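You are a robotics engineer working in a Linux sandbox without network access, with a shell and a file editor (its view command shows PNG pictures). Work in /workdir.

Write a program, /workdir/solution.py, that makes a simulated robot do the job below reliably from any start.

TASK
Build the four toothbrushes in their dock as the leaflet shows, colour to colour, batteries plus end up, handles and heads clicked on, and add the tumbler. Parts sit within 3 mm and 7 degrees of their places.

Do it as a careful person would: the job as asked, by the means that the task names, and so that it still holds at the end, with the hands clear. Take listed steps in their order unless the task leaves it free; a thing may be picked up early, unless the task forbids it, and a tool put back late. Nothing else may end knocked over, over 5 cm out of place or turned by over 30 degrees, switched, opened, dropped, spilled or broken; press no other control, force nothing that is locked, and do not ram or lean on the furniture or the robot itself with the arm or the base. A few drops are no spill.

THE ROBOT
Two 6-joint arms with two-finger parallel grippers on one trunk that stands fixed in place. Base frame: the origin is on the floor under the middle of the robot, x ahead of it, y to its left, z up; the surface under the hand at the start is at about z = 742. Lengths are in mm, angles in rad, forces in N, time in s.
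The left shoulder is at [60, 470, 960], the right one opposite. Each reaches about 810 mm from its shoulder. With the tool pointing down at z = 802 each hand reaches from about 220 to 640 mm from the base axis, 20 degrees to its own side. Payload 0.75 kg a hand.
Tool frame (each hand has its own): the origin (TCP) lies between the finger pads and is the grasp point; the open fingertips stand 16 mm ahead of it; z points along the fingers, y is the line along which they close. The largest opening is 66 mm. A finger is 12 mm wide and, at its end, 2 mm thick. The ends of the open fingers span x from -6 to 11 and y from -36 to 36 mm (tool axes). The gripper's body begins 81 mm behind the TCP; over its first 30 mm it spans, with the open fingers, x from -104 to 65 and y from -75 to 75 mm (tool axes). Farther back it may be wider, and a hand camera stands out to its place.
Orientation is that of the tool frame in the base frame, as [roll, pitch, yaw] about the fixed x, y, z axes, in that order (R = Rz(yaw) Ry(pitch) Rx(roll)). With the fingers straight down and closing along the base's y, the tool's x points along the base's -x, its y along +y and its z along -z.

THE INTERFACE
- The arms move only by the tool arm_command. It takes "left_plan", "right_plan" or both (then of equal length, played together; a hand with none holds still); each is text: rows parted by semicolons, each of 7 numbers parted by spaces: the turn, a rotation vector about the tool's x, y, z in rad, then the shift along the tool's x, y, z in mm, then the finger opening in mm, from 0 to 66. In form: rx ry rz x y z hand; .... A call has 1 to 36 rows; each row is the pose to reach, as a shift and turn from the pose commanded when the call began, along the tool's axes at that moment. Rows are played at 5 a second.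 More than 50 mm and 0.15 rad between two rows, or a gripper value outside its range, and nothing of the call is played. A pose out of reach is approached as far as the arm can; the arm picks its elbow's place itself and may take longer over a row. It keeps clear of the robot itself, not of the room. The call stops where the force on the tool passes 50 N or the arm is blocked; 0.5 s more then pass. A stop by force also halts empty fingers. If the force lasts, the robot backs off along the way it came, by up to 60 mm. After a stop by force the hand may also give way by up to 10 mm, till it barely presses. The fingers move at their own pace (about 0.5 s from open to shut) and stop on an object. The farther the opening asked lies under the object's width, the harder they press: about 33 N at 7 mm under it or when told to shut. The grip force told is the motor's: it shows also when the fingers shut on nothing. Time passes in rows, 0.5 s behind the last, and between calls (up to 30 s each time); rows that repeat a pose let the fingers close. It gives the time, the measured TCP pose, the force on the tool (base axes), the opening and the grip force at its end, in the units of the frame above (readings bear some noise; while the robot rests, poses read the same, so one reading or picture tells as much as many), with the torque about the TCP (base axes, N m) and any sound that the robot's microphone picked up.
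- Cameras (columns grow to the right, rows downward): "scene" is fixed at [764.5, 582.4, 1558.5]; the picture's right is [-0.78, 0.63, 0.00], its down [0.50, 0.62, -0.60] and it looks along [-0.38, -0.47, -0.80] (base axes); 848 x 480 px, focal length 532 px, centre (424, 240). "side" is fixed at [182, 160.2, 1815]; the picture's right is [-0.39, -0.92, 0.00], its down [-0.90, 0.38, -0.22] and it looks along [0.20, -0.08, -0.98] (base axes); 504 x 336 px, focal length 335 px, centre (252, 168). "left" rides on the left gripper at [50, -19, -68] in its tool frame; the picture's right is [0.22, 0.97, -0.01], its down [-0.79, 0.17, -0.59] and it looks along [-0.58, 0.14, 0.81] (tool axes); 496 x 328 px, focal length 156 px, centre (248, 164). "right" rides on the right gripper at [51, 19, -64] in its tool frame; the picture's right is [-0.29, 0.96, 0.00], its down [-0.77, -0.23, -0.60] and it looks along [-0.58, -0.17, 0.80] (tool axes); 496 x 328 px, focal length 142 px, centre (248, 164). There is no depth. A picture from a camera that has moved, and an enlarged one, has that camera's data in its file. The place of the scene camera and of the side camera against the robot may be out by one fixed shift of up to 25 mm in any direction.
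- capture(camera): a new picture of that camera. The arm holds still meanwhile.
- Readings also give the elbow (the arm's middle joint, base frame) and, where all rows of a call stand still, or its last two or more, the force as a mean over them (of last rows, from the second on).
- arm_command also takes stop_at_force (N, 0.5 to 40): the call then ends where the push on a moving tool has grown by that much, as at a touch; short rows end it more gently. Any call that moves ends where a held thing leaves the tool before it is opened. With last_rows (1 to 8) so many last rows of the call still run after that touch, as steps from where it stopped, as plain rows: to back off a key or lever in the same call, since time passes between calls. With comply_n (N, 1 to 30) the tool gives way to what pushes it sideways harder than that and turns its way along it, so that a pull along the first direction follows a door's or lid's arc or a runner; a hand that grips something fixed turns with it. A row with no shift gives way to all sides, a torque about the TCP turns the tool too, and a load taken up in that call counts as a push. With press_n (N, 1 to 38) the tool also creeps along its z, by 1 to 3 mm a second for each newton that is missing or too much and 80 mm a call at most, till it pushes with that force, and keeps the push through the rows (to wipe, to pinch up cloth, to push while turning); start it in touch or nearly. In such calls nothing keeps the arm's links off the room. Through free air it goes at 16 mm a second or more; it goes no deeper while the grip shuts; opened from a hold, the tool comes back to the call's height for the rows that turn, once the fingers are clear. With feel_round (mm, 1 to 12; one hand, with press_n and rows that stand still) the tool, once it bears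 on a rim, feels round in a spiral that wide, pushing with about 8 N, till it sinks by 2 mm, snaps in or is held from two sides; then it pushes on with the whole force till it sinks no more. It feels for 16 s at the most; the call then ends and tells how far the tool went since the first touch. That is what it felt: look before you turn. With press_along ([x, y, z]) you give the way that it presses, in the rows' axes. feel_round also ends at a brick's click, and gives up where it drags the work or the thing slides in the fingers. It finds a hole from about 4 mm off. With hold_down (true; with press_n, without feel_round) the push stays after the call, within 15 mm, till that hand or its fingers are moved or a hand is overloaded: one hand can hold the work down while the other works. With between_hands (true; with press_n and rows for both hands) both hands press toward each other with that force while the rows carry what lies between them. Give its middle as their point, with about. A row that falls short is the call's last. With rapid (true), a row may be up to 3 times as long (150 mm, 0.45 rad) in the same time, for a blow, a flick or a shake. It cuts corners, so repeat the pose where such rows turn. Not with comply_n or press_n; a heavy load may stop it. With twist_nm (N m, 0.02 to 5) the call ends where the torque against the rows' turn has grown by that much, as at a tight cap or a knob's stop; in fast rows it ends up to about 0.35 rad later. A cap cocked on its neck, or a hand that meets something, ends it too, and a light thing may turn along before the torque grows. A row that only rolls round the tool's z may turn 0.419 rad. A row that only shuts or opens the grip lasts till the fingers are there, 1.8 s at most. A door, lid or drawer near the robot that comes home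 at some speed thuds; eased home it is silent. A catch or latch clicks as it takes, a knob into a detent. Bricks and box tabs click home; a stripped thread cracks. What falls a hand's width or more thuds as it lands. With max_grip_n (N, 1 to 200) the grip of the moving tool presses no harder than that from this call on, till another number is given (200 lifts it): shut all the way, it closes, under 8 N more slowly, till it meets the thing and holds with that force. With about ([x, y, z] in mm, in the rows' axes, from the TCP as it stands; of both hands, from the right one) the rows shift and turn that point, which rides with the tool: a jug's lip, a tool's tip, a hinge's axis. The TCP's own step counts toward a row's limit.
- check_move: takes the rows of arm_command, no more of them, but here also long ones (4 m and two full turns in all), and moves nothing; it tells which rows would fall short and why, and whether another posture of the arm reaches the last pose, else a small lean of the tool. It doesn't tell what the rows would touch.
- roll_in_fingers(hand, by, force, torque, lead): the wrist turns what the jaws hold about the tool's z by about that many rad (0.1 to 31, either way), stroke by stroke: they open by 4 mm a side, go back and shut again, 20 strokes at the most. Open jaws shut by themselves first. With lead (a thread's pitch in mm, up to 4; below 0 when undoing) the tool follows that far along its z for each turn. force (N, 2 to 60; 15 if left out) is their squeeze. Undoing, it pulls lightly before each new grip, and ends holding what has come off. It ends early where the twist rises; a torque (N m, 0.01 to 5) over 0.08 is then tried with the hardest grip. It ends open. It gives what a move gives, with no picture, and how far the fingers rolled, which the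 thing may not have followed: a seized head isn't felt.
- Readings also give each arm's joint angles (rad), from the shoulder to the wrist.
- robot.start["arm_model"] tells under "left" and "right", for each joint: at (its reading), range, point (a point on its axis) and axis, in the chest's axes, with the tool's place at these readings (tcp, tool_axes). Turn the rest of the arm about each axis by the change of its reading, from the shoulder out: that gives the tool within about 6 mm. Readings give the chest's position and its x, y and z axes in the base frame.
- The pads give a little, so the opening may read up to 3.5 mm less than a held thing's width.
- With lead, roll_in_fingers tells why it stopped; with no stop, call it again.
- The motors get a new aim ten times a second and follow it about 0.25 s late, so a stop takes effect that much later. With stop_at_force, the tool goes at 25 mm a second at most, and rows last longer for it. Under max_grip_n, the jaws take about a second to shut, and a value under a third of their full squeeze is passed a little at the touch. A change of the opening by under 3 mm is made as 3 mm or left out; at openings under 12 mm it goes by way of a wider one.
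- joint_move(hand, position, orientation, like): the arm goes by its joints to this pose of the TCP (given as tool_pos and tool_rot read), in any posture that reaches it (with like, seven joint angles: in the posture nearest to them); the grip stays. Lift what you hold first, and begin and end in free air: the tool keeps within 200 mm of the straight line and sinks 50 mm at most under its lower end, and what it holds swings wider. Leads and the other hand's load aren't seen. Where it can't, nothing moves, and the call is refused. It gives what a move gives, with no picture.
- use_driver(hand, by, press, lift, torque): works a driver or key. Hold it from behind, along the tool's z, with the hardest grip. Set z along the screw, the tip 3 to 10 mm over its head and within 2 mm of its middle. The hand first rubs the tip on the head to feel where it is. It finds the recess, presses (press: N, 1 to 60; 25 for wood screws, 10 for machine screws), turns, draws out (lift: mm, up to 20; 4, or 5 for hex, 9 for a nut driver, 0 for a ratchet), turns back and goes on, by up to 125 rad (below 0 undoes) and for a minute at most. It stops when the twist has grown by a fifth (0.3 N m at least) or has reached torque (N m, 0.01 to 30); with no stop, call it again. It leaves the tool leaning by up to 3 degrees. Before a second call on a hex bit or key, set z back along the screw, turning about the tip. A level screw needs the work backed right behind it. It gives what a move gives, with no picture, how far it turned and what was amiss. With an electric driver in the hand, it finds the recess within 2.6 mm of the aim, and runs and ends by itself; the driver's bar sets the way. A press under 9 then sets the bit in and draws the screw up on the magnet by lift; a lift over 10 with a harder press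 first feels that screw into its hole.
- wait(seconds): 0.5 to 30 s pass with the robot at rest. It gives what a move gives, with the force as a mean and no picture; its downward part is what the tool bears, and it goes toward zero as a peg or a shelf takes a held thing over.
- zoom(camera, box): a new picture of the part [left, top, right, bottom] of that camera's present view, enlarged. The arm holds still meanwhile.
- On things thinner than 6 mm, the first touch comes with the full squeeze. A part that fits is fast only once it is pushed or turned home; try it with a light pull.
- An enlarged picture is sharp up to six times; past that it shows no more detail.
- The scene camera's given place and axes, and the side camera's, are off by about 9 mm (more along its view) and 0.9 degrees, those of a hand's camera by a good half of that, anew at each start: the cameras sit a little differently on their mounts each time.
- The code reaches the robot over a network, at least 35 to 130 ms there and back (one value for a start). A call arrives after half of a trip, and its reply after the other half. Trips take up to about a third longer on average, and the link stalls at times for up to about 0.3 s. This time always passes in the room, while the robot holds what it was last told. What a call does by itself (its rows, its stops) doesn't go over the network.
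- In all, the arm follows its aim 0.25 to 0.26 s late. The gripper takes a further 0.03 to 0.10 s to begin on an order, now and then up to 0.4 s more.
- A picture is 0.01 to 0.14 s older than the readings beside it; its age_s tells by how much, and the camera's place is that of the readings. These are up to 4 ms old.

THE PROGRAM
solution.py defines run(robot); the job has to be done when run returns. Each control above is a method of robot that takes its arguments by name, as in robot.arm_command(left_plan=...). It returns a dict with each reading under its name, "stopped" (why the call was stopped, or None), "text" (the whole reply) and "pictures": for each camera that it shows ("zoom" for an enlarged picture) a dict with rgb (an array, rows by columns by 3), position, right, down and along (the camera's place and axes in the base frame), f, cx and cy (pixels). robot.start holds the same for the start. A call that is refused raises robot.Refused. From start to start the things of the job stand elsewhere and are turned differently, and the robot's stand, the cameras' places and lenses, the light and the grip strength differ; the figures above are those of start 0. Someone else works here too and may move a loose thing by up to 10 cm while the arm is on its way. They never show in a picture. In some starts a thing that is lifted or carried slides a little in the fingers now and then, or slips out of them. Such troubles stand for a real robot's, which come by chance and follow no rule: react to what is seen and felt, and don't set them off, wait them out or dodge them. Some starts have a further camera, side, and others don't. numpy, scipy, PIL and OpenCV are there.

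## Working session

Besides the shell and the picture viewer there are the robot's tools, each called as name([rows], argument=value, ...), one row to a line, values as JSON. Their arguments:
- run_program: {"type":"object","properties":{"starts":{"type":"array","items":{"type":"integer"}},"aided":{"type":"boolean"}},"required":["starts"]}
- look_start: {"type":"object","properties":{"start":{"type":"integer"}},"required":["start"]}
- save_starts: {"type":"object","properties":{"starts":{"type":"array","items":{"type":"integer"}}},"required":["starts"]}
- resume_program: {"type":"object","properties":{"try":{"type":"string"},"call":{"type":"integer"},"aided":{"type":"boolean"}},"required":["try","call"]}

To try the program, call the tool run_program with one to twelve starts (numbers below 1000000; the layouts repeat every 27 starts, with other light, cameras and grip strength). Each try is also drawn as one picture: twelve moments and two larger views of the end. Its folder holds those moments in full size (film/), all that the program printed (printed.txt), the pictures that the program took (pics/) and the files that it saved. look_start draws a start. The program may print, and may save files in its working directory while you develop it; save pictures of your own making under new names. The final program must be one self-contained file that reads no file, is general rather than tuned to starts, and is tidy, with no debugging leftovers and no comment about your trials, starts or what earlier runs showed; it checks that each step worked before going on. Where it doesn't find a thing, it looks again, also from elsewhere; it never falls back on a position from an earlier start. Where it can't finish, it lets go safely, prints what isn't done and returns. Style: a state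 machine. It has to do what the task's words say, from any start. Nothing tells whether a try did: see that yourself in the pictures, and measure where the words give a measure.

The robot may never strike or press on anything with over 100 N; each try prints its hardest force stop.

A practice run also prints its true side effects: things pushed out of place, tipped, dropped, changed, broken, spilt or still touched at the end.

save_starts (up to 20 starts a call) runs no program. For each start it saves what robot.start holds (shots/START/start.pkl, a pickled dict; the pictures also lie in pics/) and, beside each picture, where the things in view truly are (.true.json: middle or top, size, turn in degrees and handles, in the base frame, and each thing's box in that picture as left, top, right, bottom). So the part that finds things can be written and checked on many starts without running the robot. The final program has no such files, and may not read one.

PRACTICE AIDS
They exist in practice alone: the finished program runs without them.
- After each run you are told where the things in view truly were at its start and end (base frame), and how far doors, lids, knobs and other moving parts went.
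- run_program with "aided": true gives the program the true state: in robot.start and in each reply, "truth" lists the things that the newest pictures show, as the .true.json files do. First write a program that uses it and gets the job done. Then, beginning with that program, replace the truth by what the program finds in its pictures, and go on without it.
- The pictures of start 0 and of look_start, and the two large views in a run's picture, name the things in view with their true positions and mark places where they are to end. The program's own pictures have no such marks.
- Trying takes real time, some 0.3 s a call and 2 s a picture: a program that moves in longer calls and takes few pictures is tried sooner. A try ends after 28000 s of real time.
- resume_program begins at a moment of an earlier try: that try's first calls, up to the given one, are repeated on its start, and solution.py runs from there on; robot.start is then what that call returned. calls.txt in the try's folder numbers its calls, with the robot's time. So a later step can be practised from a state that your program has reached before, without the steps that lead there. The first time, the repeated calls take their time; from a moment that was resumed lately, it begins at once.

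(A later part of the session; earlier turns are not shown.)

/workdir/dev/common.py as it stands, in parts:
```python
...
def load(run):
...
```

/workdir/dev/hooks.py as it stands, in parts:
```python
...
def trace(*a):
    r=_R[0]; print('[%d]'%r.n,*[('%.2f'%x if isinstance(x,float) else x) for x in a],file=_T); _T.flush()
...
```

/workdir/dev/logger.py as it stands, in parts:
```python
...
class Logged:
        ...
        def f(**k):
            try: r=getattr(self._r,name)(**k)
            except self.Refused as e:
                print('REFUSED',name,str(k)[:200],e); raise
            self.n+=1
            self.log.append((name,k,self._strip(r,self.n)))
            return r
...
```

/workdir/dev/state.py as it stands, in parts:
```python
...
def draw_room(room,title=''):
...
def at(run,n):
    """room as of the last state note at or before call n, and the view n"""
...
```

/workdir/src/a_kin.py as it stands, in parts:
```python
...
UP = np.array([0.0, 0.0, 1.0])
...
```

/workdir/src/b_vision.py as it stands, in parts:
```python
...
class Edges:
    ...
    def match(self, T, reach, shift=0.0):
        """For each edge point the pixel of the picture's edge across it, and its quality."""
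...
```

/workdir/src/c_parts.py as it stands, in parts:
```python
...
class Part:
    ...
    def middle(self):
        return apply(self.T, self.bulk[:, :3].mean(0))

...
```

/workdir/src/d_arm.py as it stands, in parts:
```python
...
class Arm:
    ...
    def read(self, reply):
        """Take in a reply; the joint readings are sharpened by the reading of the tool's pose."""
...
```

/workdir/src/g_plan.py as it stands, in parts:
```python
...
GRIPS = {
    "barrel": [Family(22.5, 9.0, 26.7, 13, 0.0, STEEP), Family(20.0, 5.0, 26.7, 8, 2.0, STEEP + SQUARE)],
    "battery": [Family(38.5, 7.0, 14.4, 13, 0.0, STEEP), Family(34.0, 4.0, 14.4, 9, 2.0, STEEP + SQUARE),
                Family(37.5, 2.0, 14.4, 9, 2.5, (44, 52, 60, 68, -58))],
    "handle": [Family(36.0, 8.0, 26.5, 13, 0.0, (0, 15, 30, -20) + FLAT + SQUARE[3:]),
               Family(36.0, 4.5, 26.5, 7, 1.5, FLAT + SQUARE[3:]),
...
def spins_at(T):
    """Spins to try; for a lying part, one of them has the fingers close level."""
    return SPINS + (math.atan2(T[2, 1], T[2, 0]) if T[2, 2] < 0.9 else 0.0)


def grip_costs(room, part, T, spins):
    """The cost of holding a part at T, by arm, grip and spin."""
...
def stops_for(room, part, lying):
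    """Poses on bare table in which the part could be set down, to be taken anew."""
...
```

View /workdir/v/a.png

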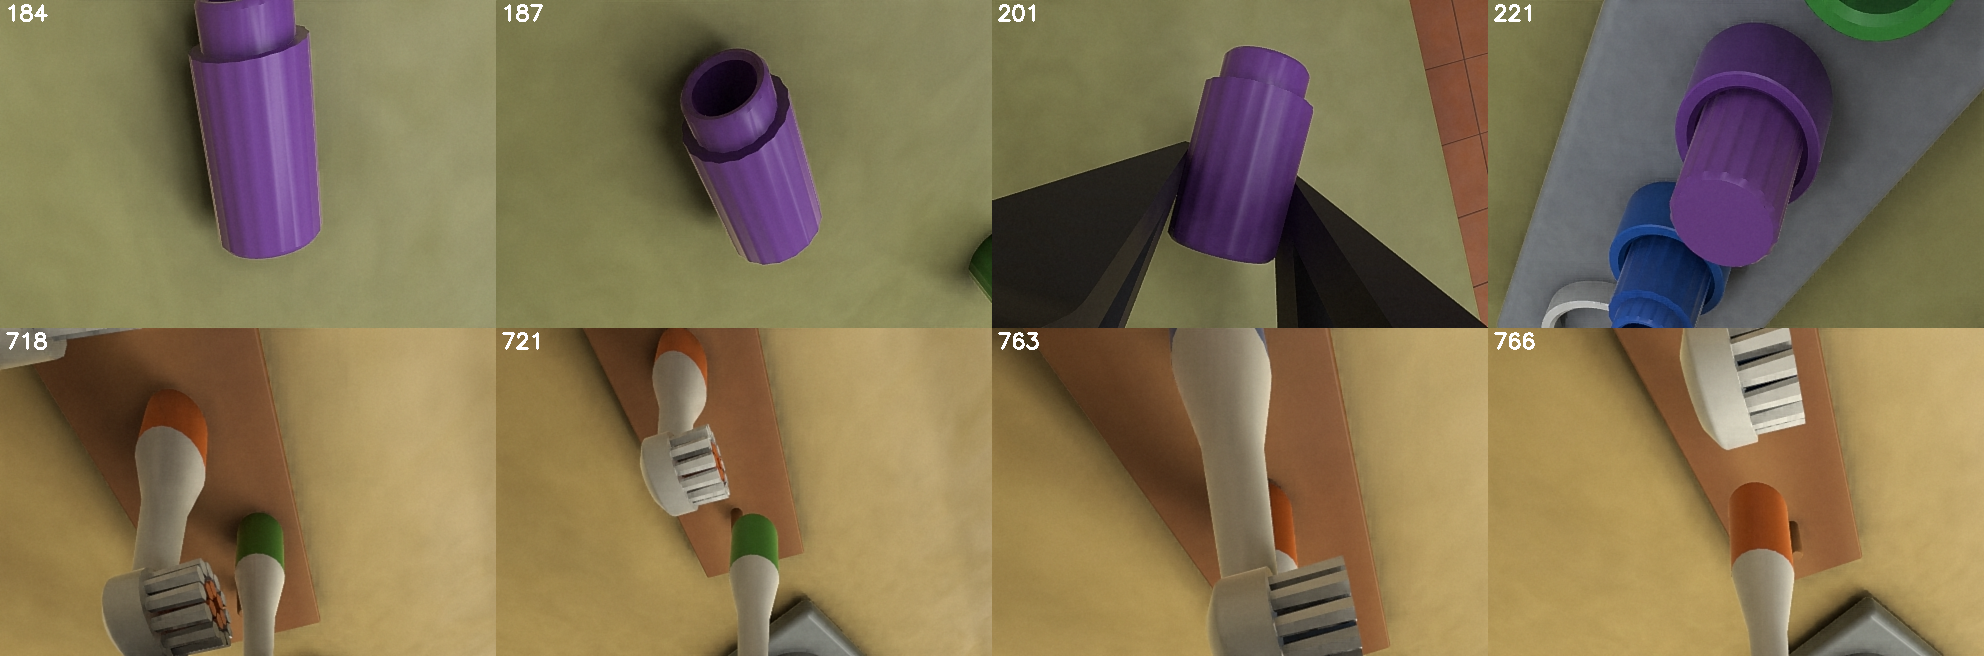

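```bash
cd /workdir/dev; cat > an55.py <<'E'
from state import *
import sys,re,glob
ims=[]
for d in sorted(glob.glob('/workdir/runs/%s*'%sys.argv[1])):
    run=d.split('/')[-1]; last=[]
    for m in re.finditer(r'\[(\d+)\] SETBACK no hand',open(d+'/trace.txt').read()):
        room,_=at(run,int(m[1])+1); 
        st=[k for n,k,_ in load(run) if n=='note:state' and k['n']==int(m[1])] if 0 else None
        name=re.match(r'.*bring the (.*) to its',open(d+'/trace.txt').read()[m.start():].split('\n')[0])[1]
        for p in room.parts:
            if str(p)==name and p.T is not None and p.T[2,2]<.9 and all(np.linalg.norm(p.middle()-l)>15 for l in last):
                last.append(p.middle()); c=grip_costs(room,p,p.T,spins_at(p.T)); names=[(i,t) for i,f in enumerate(GRIPS[p.kind]) for t in f.tilts]
                print(run,m[1],p,(p.middle()-UP*room.table).round(1),'axis',p.T[:3,2].round(2),'takes',[('LR'[a],names[k]) for a,k in np.argwhere(np.isfinite(c.min(2)))][:8],'stops',len(stops_for(room,p,False)),len(stops_for(room,p,True)))
                im=draw_room(room,run[4:]+' '+m[1]); s=p.middle(); cv2.circle(im,(int((684-s[1])*3/8),int((804-s[0])*3/8)),20,(0,0,0),1); ims.append(im)
while len(ims)%3: ims.append(0*ims[0])
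cv2.imwrite('/workdir/v/a.png',np.vstack([np.hstack(ims[i:i+3]) for i in range(0,len(ims),3)]))
E
python an55.py 016
```

```text
016_start0 274 battery [494.   -1.7   4.2] axis [ 0.83 -0.56 -0.02] takes [] stops 14 56
016_start29 178 purple barrel [345.7 263.   13.2] axis [-1.    0.02 -0.03] takes [('L', (1, -58)), ('L', (1, 75)), ('L', (1, 90)), ('L', (1, 105)), ('L', (1, 120)), ('L', (1, 132)), ('L', (1, -60)), ('L', (1, -75))] stops 14 56
016_start29 328 battery [200.7 596.2   5. ] axis [-0.91  0.42 -0.02] takes [] stops 14 56
016_start29 431 battery [280.4 159.8   5.7] axis [ 0.52 -0.85  0.02] takes [('L', (1, 64)), ('L', (1, 60)), ('L', (1, 75)), ('L', (1, 90)), ('L', (1, 105)), ('L', (2, 60)), ('L', (2, 68))] stops 14 56
016_start4 288 battery [542.1 -56.4   4.6] axis [ 0.69  0.72 -0.01] takes [] stops 14 56
016_start4 635 purple head [ 222.6 -306.4   22.1] axis [-0.87  0.49 -0.01] takes [('R', (1, 90)), ('R', (1, 105)), ('R', (1, 120)), ('R', (1, 132)), ('R', (1, -90)), ('R', (1, -112)), ('R', (2, 90)), ('R', (2, -90))] stops 56 56
016_start4 968 blue head [ 260.8 -204.7    8.3] axis [ 0.17  0.99 -0.02] takes [] stops 56 56
```

View /workdir/v/a.png

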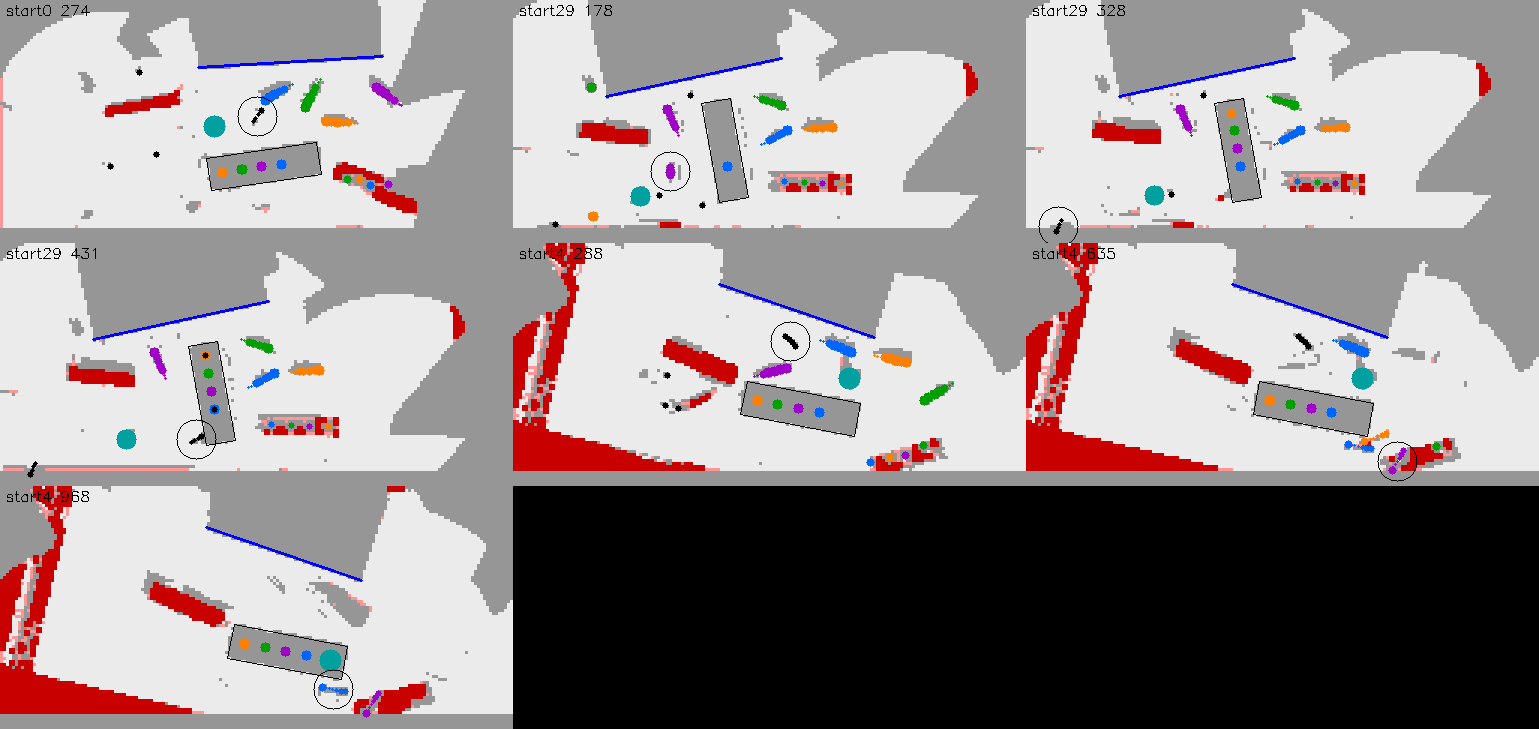

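```bash
cd /workdir && wc -l src/*.py && cat src/a_kin.py src/b_vision.py
```

```text
   162 src/a_kin.py
   356 src/b_vision.py
   156 src/c_parts.py
   189 src/d_arm.py
   316 src/e_room.py
   410 src/f_find.py
   143 src/g_plan.py
   238 src/h_skill.py
   223 src/i_job.py
  2193 total
import math
import re
from collections import namedtuple
from contextlib import suppress

import cv2
import numpy as np
from scipy import ndimage
from scipy.optimize import least_squares
from scipy.spatial import ConvexHull, KDTree
from scipy.spatial.transform import Rotation

# ----------------------------------------------------------------------------
# Geometry and arm kinematics (mm, rad; poses are 4 x 4 matrices)
# ----------------------------------------------------------------------------

UP = np.array([0.0, 0.0, 1.0])
JOINTS = [0, 1, 3, 4, 5, 6]  # the third of the seven readings is no joint


def unit(v):
    v = np.asarray(v, float)
    return v / np.maximum(np.linalg.norm(v, axis=-1, keepdims=True), 1e-12)


def wrap(angle):
    return (angle + np.pi) % (2 * np.pi) - np.pi


def exp_rot(v):
    return Rotation.from_rotvec(np.array(v, float)).as_matrix()


def log_rot(R):
    return Rotation.from_matrix(np.array(R)).as_rotvec()


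def axis_rot(axis, angle):
    """Rotations about a coordinate axis (0, 1, 2), for an array of angles."""
    angle = np.asarray(angle, float)
    i, j = (axis + 1) % 3, (axis + 2) % 3
    R = np.zeros(angle.shape + (3, 3))
    R[..., axis, axis] = 1.0
    R[..., i, i] = R[..., j, j] = np.cos(angle)
    R[..., j, i] = np.sin(angle)
    R[..., i, j] = -R[..., j, i]
    return R


def pose(R=np.eye(3), p=np.zeros(3)):
    R, p = np.asarray(R, float), np.asarray(p, float)
    T = np.zeros(np.broadcast_shapes(R.shape[:-2], p.shape[:-1]) + (4, 4))
    T[..., :3, :3], T[..., :3, 3], T[..., 3, 3] = R, p, 1.0
    return T


def inverse(T):
    Rt = np.swapaxes(T[..., :3, :3], -1, -2)
    return pose(Rt, -(Rt @ T[..., :3, 3:])[..., 0])


def apply(T, points):
    return np.asarray(points, float) @ np.swapaxes(T[..., :3, :3], -1, -2) + (
        T[..., None, :3, 3] if T.ndim > 2 else T[:3, 3])


def shifted(T, by):
    """The pose moved by a vector of the base frame."""
    return pose(T[..., :3, :3], T[..., :3, 3] + by)


def twist(v):
    """The pose given by a shift and a rotation vector."""
    return pose(exp_rot(v[3:]), v[:3])


def twist_between(A, B):
    D = inverse(A) @ B
    return np.concatenate([D[..., :3, 3], log_rot(D[..., :3, :3])], -1)


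def between(A, B, t):
    turn = log_rot(A[:3, :3].T @ B[:3, :3])
    return pose(A[:3, :3] @ exp_rot(turn * t), A[:3, 3] + t * (B[:3, 3] - A[:3, 3]))


def heading_of(T):
    return math.atan2(T[1, 0], T[0, 0])


def gap_between(A, B):
    """Distance and angle between two poses."""
    return (float(np.linalg.norm(A[:3, 3] - B[:3, 3])),
            float(np.linalg.norm(log_rot(A[:3, :3].T @ B[:3, :3]))))


class Kinematics:
    """Waist, shoulder, elbow and a ball wrist, measured from the robot's arm model."""

    def __init__(self, model, chest):
        points = np.array(model["point"])[JOINTS]
        at = np.array(model["at"])[JOINTS]
        self.low, self.high = np.array(model["range"])[JOINTS].T
        self.sign = float(np.sign(model["axis"][0][2]))
        self.shoulder = points[1] + np.round(chest)
        upper = points[2] - points[1]
        self.upper = float(np.linalg.norm(upper))
        self.crank = math.acos(upper[2] / self.upper) * np.sign(
            upper[:2] @ [math.cos(at[0]), self.sign * math.sin(at[0])]) - at[1]
        self.fore = float(np.linalg.norm(points[4] - points[2]))
        self.hand = float(np.linalg.norm(np.array(model["tcp"]) - points[4]))

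    def frames(self, q):
        """Tool pose, joint axes and a point on each axis."""
        q, s = np.asarray(q, float), self.sign
        waist = axis_rot(2, s * q[..., 0])
        upper = waist @ axis_rot(1, q[..., 1] + self.crank)
        fore = waist @ axis_rot(1, q[..., 1] + q[..., 2])
        rolled = fore @ axis_rot(2, s * q[..., 3])
        tool = rolled @ axis_rot(1, q[..., 4]) @ axis_rot(2, s * q[..., 5])
        elbow = self.shoulder + self.upper * upper[..., 2]
        wrist = elbow + self.fore * fore[..., 2]
        shoulder = np.broadcast_to(self.shoulder, elbow.shape)
        axes = np.stack([s * waist[..., 2], waist[..., 1], waist[..., 1], s * fore[..., 2],
                         rolled[..., 1], s * tool[..., 2]], -2)
        points = np.stack([shoulder, shoulder, elbow, wrist, wrist, wrist], -2)
        return pose(tool, wrist + self.hand * tool[..., 2]), axes, points

    def forward(self, q):
        return self.frames(q)[0]

    def jacobian(self, q):
        """Rows: shift of the TCP, then turn, both in base axes."""
        T, axes, points = self.frames(q)
        return np.vstack([np.cross(axes, T[:3, 3] - points).T, axes.T])

    def solve(self, T, flipped=False):
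        """Joint angles for tool poses; NaN where the wrist is out of reach."""
        s = self.sign
        w = T[..., :3, 3] - self.hand * T[..., :3, 2] - self.shoulder
        heading = np.arctan2(w[..., 1], w[..., 0])
        bend = ((w ** 2).sum(-1) - self.upper ** 2 - self.fore ** 2) / (2 * self.upper * self.fore)
        elbow = np.arccos(np.where(np.abs(bend) <= 1, bend, np.nan))
        shoulder = np.arctan2(np.hypot(w[..., 0], w[..., 1]), w[..., 2]) - np.arctan2(
            self.fore * np.sin(elbow), self.upper + self.fore * np.cos(elbow))
        fore = axis_rot(2, heading) @ axis_rot(1, shoulder + elbow)
        W = np.swapaxes(fore, -1, -2) @ T[..., :3, :3]
        f = -1.0 if flipped else 1.0
        return np.stack([s * heading, shoulder - self.crank, elbow + self.crank,
                         s * np.arctan2(f * W[..., 1, 2], f * W[..., 0, 2]),
                         f * np.arccos(np.clip(W[..., 2, 2], -1, 1)),
                         s * np.arctan2(f * W[..., 2, 1], -f * W[..., 2, 0])], -1)

    def slack(self, q):
        """How far the joints are from their limits (negative if out of range or reach)."""
        return np.nan_to_num(np.minimum(q - self.low, self.high - q), nan=-1.0).min(-1)


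def read_pose(reply, side):
    return pose(Rotation.from_euler("xyz", reply[side + "_tool_rot"]).as_matrix(),
                reply[side + "_tool_pos"])
def trace(*a): pass  # DEV
from a_kin import *  # DEV


# ----------------------------------------------------------------------------
# Pictures, solids and fitting solids to the edges in pictures
# ----------------------------------------------------------------------------

ORANGE, GREEN, PURPLE, BLUE, TEAL, YELLOW, WHITE, BLACK, GREY, UNKNOWN, OWN = range(11)
PALE = (WHITE, GREY, UNKNOWN)
COLOUR_NAMES = ("orange", "green", "purple", "blue")
HUES = np.radians([-48.0, -130.0, 54.0, 128.0, 186.0, -74.0])  # in the (ln R/G, ln B/G) plane


def colour_features(rgb):
    """ln R/G, ln B/G and ln of the brightness."""
    ln = np.log(rgb + 10.0)
    return ln[..., 0] - ln[..., 1], ln[..., 2] - ln[..., 1], ln.mean(-1)


def affinity(rgb, material):
    """The higher, the more a colour is like the material."""
    a, b, light = colour_features(rgb)
    hue = HUES[np.minimum(material, YELLOW)]
    c, s = np.cos(hue), np.sin(hue)
    tinted = a * c + b * s - 0.8 * np.abs(b * c - a * s)
    plain = 0.7 * light * ((material == WHITE) * 1.0 - (material == BLACK)) - np.hypot(a, b)
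    return np.where(material <= YELLOW, tinted, np.where(material == UNKNOWN, 0.0, plain))


def white_balance(picture):
    """Channel gains that make the palest pixels of a picture neutral."""
    rgb = np.asarray(picture["rgb"], float).reshape(-1, 3)
    white = rgb[rgb.min(1) >= np.percentile(rgb.min(1), 99)].mean(0) + 1.0
    return np.clip(white[1] / white, 0.8, 1.25)


def camera_pose(picture):
    u, _, vt = np.linalg.svd(np.c_[picture["right"], picture["down"], picture["along"]])
    return pose(u @ vt, picture["position"])


class View:
    """A picture, the pose of its camera and the pixels that the fingers leave free."""

    def __init__(self, picture, T=None, balance=(1.0, 1.0, 1.0)):
        self.rgb = cv2.GaussianBlur(np.asarray(picture["rgb"], np.float32), (0, 0), 0.7)
        self.rgb *= np.asarray(balance, np.float32)
        self.f = float(picture["f"])
        self.centre = np.array([picture["cx"], picture["cy"]]) - 0.5
        self.T = camera_pose(picture) if T is None else T
        self.free = np.zeros(self.rgb.shape[:2], np.uint8)
        self.free[3:-3, 3:-3] = 1

    @property
    def eye(self):
        return self.T[:3, 3]

    def depth(self, points):
        return (np.asarray(points) - self.eye) @ self.T[:3, 2]

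    def project(self, points):
        c = (np.asarray(points) - self.eye) @ self.T[:3, :3]
        return self.centre + self.f * c[..., :2] / np.maximum(c[..., 2:], 1e-3)

    def rays(self, pixels):
        xy = (np.asarray(pixels, float) - self.centre) / self.f
        return unit(np.concatenate([xy, np.ones_like(xy[..., :1])], -1) @ self.T[:3, :3].T)

    def at_height(self, pixels, z):
        d = self.rays(pixels)
        return self.eye + d * ((z - self.eye[2]) / np.minimum(d[..., 2], -1e-3))[..., None]

    def colours(self, pixels):
        """Colours at pixels given as an array of rows by columns by 2."""
        return cv2.remap(self.rgb, np.asarray(pixels, np.float32), None, cv2.INTER_LINEAR,
                         borderMode=cv2.BORDER_REPLICATE)

    def shows(self, pixels):
        rows, columns = self.free.shape
        u = np.clip(np.round(pixels[..., 0]), 0, columns - 1).astype(int)
        v = np.clip(np.round(pixels[..., 1]), 0, rows - 1).astype(int)
        return self.free[v, u] > 0

    def hide(self, points, margin):
        """Mark the convex hull of some points as not to be used."""
        points = points[self.depth(points) > 2.0]
        if len(points) > 2:
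            hull = cv2.convexHull(np.clip(self.project(points), -2e4, 2e4).round().astype(np.int32))
            cv2.fillConvexPoly(self.free, hull, 0)
            cv2.polylines(self.free, [hull], True, 0, max(1, int(2 * margin)))


class Lathe:
    """A solid of revolution about z.

    Each row is a corner of the profile: radius, height, whether it shows as a line,
    and the material and shade of the face that leads on to the next corner.
    """

    def __init__(self, rows, scale):
        rows = np.array(rows, float)
        self.r, self.z = rows[:, 0] * scale, rows[:, 1] * scale
        self.sharp = rows[:, 2] > 0
        self.material, self.shade = rows[:-1, 3].astype(int), rows[:-1, 4]
        self.dr, self.dz = np.diff(self.r), np.diff(self.z)
        self.length = np.hypot(self.dr, self.dz)
        self.nr, self.nz = self.dz / self.length, -self.dr / self.length
        self.offset = self.nr * self.r[:-1] + self.nz * self.z[:-1]
        self.middle = np.array([0, 0, (self.z.min() + self.z.max()) / 2])
        self.reach = float(np.hypot(self.r, self.z - self.middle[2]).max())

    def hit(self, eye, rays):
        """Distance along each ray to the solid, and the face met."""
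        d = rays[:, None, :]
        k0, k1, n2 = self.offset - self.nz * eye[2], -self.nz * d[..., 2], self.nr ** 2
        flat = d[..., 0] ** 2 + d[..., 1] ** 2
        cross, out = eye[0] * d[..., 0] + eye[1] * d[..., 1], eye[0] ** 2 + eye[1] ** 2
        a, b, c = n2 * flat - k1 ** 2, n2 * cross - k0 * k1, n2 * out - k0 ** 2
        root = np.sqrt(np.maximum(b * b - a * c, 0))
        t = np.stack([-b - root, -b + root]) / np.where(np.abs(a) < 1e-12, 1e-12, a)
        r = np.sqrt(np.maximum(out + t * (2 * cross + t * flat), 0)) - self.r[:-1]
        z = eye[2] + t * d[..., 2] - self.z[:-1]
        along = (r * self.dr + z * self.dz) / self.length ** 2
        on = (np.abs(r * self.nr + z * self.nz) < 1e-3) & (along >= 0) & (along <= 1) & (t > 1)
        t = np.where(on, t, np.inf).min(0)
        return t.min(1), t.argmin(1)

    def outline(self, eye, step):
        """Points on the lines that the solid shows from there, their directions and labels."""
        points, tangents, labels = [], [], []
        out, bearing = math.hypot(eye[0], eye[1]), math.atan2(eye[1], eye[0])
        for i in np.flatnonzero(self.r > 0.5):
            angle = np.linspace(0, 2 * np.pi, int(np.clip(6.3 * self.r[i] / step, 10, 48)), False)
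            if not self.sharp[i]:
                faces = [max(i - 1, 0), min(i, len(self.dr) - 1)]
                facing = (self.nr[faces, None] * out * np.cos(angle - bearing)
                          + (self.nz[faces] * eye[2] - self.offset[faces])[:, None])
                angle = angle[facing[0] * facing[1] < 0]
            c, s = np.cos(angle), np.sin(angle)
            points.append(np.c_[self.r[i] * c, self.r[i] * s, np.full_like(c, self.z[i])])
            tangents.append(np.c_[-s, c, 0 * c])
            labels.append(np.full_like(c, i))
        for i in np.flatnonzero(self.length > step):
            grazing = (self.offset[i] - self.nz[i] * eye[2]) / (self.nr[i] * out + 1e-9)
            if abs(grazing) < 1 and self.nr[i] > 0:
                count = int(min(self.length[i] / step, 14))
                u = (np.arange(count) + 0.5) / count
                r, z = self.r[i] + u * self.dr[i], self.z[i] + u * self.dz[i]
                for angle in (bearing - math.acos(grazing), bearing + math.acos(grazing)):
                    c, s = math.cos(angle), math.sin(angle)
                    points.append(np.c_[r * c, r * s, z])
                    tangents.append(np.tile(unit([self.dr[i] * c, self.dr[i] * s, self.dz[i]]),
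                                            (count, 1)))
                    labels.append(i + u)
        return np.vstack(points), np.vstack(tangents), np.concatenate(labels)


class Convex:
    """The convex hull of some corners; only its edges above a given z are used as lines."""

    def __init__(self, corners, material, lowest):
        hull = ConvexHull(corners)
        self.planes = hull.equations
        self.material = np.full(len(self.planes), material)
        self.shade = np.zeros(len(self.planes))
        self.middle = corners.mean(0)
        self.reach = float(np.linalg.norm(corners - self.middle, axis=1).max())
        self.lines = []
        for i, neighbours in enumerate(hull.neighbors):
            for k, j in enumerate(neighbours):
                ends = corners[np.delete(hull.simplices[i], k)]
                if i < j and ends[:, 2].mean() > lowest:
                    self.lines.append((i, j, *ends))

    def hit(self, eye, rays):
        closing = rays @ self.planes[:, :3].T + 1e-12
        t = -(self.planes @ np.r_[eye, 1]) / closing
        enter = np.where(closing < 0, t, -np.inf)
        near, far = enter.max(1), np.where(closing > 0, t, np.inf).min(1)
        return np.where((near < far) & (near > 1), near, np.inf), enter.argmax(1)

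    def outline(self, eye, step):
        facing = self.planes @ np.r_[eye, 1]
        points, tangents = [np.zeros((0, 3))], [np.zeros((0, 3))]
        for i, j, a, b in self.lines:
            count = int(min(np.linalg.norm(b - a) / step, 30))
            if facing[i] * facing[j] < 0 and count:
                points.append(a + np.outer((np.arange(count) + 0.5) / count, b - a))
                tangents.append(np.tile(unit(b - a), (count, 1)))
        points = np.vstack(points)
        return points, np.vstack(tangents), np.zeros(len(points))


def placed(model, T):
    """A model is a list of (solid, pose, own colour); this gives it at another pose."""
    return [(solid, T @ L, colour) for solid, L, colour in model]


def cast(eye, rays, model):
    """Distance, material, shade and index of the first solid along each ray."""
    distance, material = np.full(len(rays), np.inf), np.full(len(rays), UNKNOWN)
    shade, index = np.zeros(len(rays)), np.full(len(rays), -1)
    for k, (solid, T, colour) in enumerate(model):
        local_eye, local = (eye - T[:3, 3]) @ T[:3, :3], rays @ T[:3, :3]
        to_middle = solid.middle - local_eye
        near = np.flatnonzero(to_middle @ to_middle - (local @ to_middle) ** 2 < solid.reach ** 2)
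        if len(near):
            t, face = solid.hit(local_eye, local[near])
            first = t < distance[near]
            near, face = near[first], face[first]
            distance[near], shade[near], index[near] = t[first], solid.shade[face], k
            material[near] = np.where(solid.material[face] == OWN, colour, solid.material[face])
    return distance, material, shade, index


class Edges:
    """The edge points of a model that one view can see, with what lies on either side."""

    def __init__(self, view, model, T, others=(), spacing=4.0):
        self.view = view
        solids = placed(model, T)
        found = []
        for k, (solid, S, _) in enumerate(solids):
            eye = (view.eye - S[:3, 3]) @ S[:3, :3]
            step = spacing * max(view.depth(apply(S, solid.middle)), 30.0) / view.f
            points, tangents, labels = solid.outline(eye, step)
            found.append(np.c_[apply(S, points), tangents @ S[:3, :3].T, labels, 0 * labels + k])
        found = np.vstack(found)
        found = found[(view.depth(found[:, :3]) > 10) & view.shows(view.project(found[:, :3]))]
        points, owner = found[:, :3], found[:, 7].astype(int)
        pixels = view.project(points)
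        normal = unit(view.project(points + 0.01 * found[:, 3:6]) - pixels) @ [[0, 1], [-1, 0]]
        probes = pixels + np.array([-2.2, -0.3, 0.3, 2.2])[:, None, None] * normal
        distance, material, shade, index = (a.reshape(4, -1) for a in cast(
            view.eye, view.rays(probes.reshape(-1, 2)), solids + list(others)))
        own = np.linalg.norm(points - view.eye, axis=1)
        slack = 1.0 + own / view.f
        seen = distance[1:3].max(0) > own - slack
        seen &= ~((distance < own - 4 * slack) & (index != owner)).any(0)
        steady = (material[0] == material[1]) & (material[2] == material[3])
        crease = (shade[1] != shade[2]) & (shade[0] == shade[1]) & (shade[2] == shade[3])
        keep = seen & steady & ((material[1] != material[2]) | crease)
        self.points = apply(inverse(T), points[keep])
        self.pixels_per_mm = view.f / np.median(view.depth(points[keep])) if keep.any() else 1.0
        self.grain = float(np.clip(self.pixels_per_mm / 2.4, 1, 2.5))  # how exact the model is, in pixels
        self.normal, self.owner, self.label = normal[keep], owner[keep], found[keep, 6]
        self.before, self.after = material[1, keep, None], material[2, keep, None]
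        self.brighter = np.sign(shade[2] - shade[1])[keep, None] * (self.before == self.after)
        # In the shade, a white thing may be darker than what lies behind it.
        self.either_way = (np.isin(self.before, PALE) & np.isin(self.after, PALE) & (self.before != self.after))

    def quality(self, before, after):
        """How well the colours on both sides suit each edge, from 0 to 1."""
        gain = (affinity(before, self.before) - affinity(after, self.before)
                + affinity(after, self.after) - affinity(before, self.after)
                + self.brighter * np.log((after.sum(-1) + 30) / (before.sum(-1) + 30)))
        step = np.linalg.norm(after - before, axis=-1)
        gain = np.maximum(gain + 0.02, 0)
        return step / (step + 14.0) * np.maximum(gain / (gain + 0.12), 0.45 * self.either_way)

    def best_shift(self, T, reach):
        """The shift in the picture, up to `reach` pixels, that suits the edges best, and how well."""
        pixels = self.view.project(apply(T, self.points))[:, None]
        shift, step = np.zeros(2), max(reach / 7.0, 1.5)
        for count in (int(math.ceil(reach / step)), 2):
            span = np.arange(-count, count + 1) * step
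            grid = shift + np.stack(np.meshgrid(span, span), -1).reshape(-1, 2)
            across = self.normal[:, None] * (1.5 + 0.6 * step)
            score = self.quality(self.view.colours(pixels + grid - across),
                                 self.view.colours(pixels + grid + across))
            score = np.where(self.view.shows(pixels + grid), score, 0.2).mean(0)
            shift = grid[np.argmax(score * (1 - 0.1 * (grid ** 2).sum(1) / reach ** 2))]
            step /= 2.5
        return shift, float(score.max())

    def match(self, T, reach, shift=0.0):
        """For each edge point the pixel of the picture's edge across it, and its quality."""
        pixels = self.view.project(apply(T, self.points)) + shift
        t = np.arange(-2 * int(reach) - 6, 2 * int(reach) + 7) * 0.5
        line = pixels[:, None] + t[None, :, None] * self.normal[:, None]
        beside = (self.normal @ [[0, 1], [-1, 0]])[:, None]
        rgb = sum(self.view.colours(line + k * beside) for k in (-1, 0, 1)) / 3
        slope = np.linalg.norm(rgb[:, 6:-2] - rgb[:, 2:-6], axis=-1)
        quality = self.quality(rgb[:, :-8], rgb[:, 8:]) * slope / (slope + 4.0)
        quality *= self.view.shows(line[:, 4:-4])
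        peak = (slope[:, 1:-1] >= slope[:, :-2]) & (slope[:, 1:-1] > slope[:, 2:])
        quality, t = quality[:, 1:-1] * peak, t[5:-5]
        best = np.argmax(quality * np.exp(-0.7 * (t / reach) ** 2), 1)
        rows = np.arange(len(best))
        left, top, right = (slope[rows, best + k] for k in range(3))
        fine = np.clip(0.25 * (right - left) / np.maximum(2 * top - left - right, 1e-6), -0.3, 0.3)
        return pixels + (t[best] + fine)[:, None] * self.normal, quality[rows, best]

    def residuals(self, T, targets):
        """Pixels from the model's edges to the targets, and their change with a twist of T."""
        view = self.view
        M = inverse(view.T) @ T
        c = apply(M, self.points)
        xy = c[:, :2] / c[:, 2:]
        across = (np.c_[self.normal, -(self.normal * xy).sum(1)] * view.f / c[:, 2:]) @ M[:3, :3]
        return (((targets - view.centre - view.f * xy) * self.normal).sum(1),
                np.c_[across, np.cross(self.points, across)])


def spread(shift, turn, axes=np.eye(3), about=np.zeros(3)):
    """Information matrix of a pose that is known to so many mm and degrees.

    The figures hold along and about the given axes, at a point of the model.
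    """
    sigma = np.r_[np.broadcast_to(shift, 3), np.radians(np.broadcast_to(turn, 3))]
    A = np.zeros((6, 6))
    A[:3, :3] = A[3:, 3:] = axes.T
    A[:3, 3:] = axes.T @ np.cross(about, np.eye(3))
    A /= sigma[:, None]
    return A.T @ A


class Fit:
    """The pose of a model, fitted to its edges in one or more views.

    `share` tells which part of the expected edges was found where the model puts them.
    """

    def __init__(self, views, model, guess, prior, others=(), search=6.0):
        self.T, self.information, self.share, self.count = guess, prior, 0.0, 0
        self.guess, self.prior = guess, prior
        self.edges, self.matches = [], []
        for stage, (reach, width) in enumerate(((7, 3.0), (5, 1.5), (3, 0.8), (2, 0.5), (2, 0.5))):
            if stage in (0, 2):
                edges = [Edges(v, model, self.T, others, 4.0 if stage else 7.0) for v in views]
                self.edges = [e for e in edges if len(e.points) >= 6]
                if not self.edges:
                    return
            self.matches = []
            for e in self.edges:
                span = search * e.pixels_per_mm
                shift = e.best_shift(self.T, span)[0] if stage == 0 and span > 3 else 0.0
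                self.matches.append(e.match(self.T, reach * e.grain, shift))
            for w in (30.0, 8.0, width, width) if stage == 0 else (2 * width, width, width):
                self.improve(w)
        good = np.concatenate(self.inliers())
        self.share, self.count = float(good.mean()), int(good.sum())

    def inliers(self):
        return [(np.abs(e.residuals(self.T, targets)[0]) < 1.2 * e.grain) & (quality > 0.1)
                for e, (targets, quality) in zip(self.edges, self.matches)]

    def improve(self, width):
        H, g = self.prior.copy(), self.prior @ twist_between(self.T, self.guess)
        for e, (targets, quality) in zip(self.edges, self.matches):
            r, J = e.residuals(self.T, targets)
            w = quality / ((1 + (r / width / e.grain) ** 2 / 2) * min(width + 0.3, 2.5) * e.grain) ** 2
            H += J.T @ (w[:, None] * J)
            g += J.T @ (w * r)
        step = np.linalg.solve(H, g)
        self.T, self.information = self.T @ twist(step), H
```

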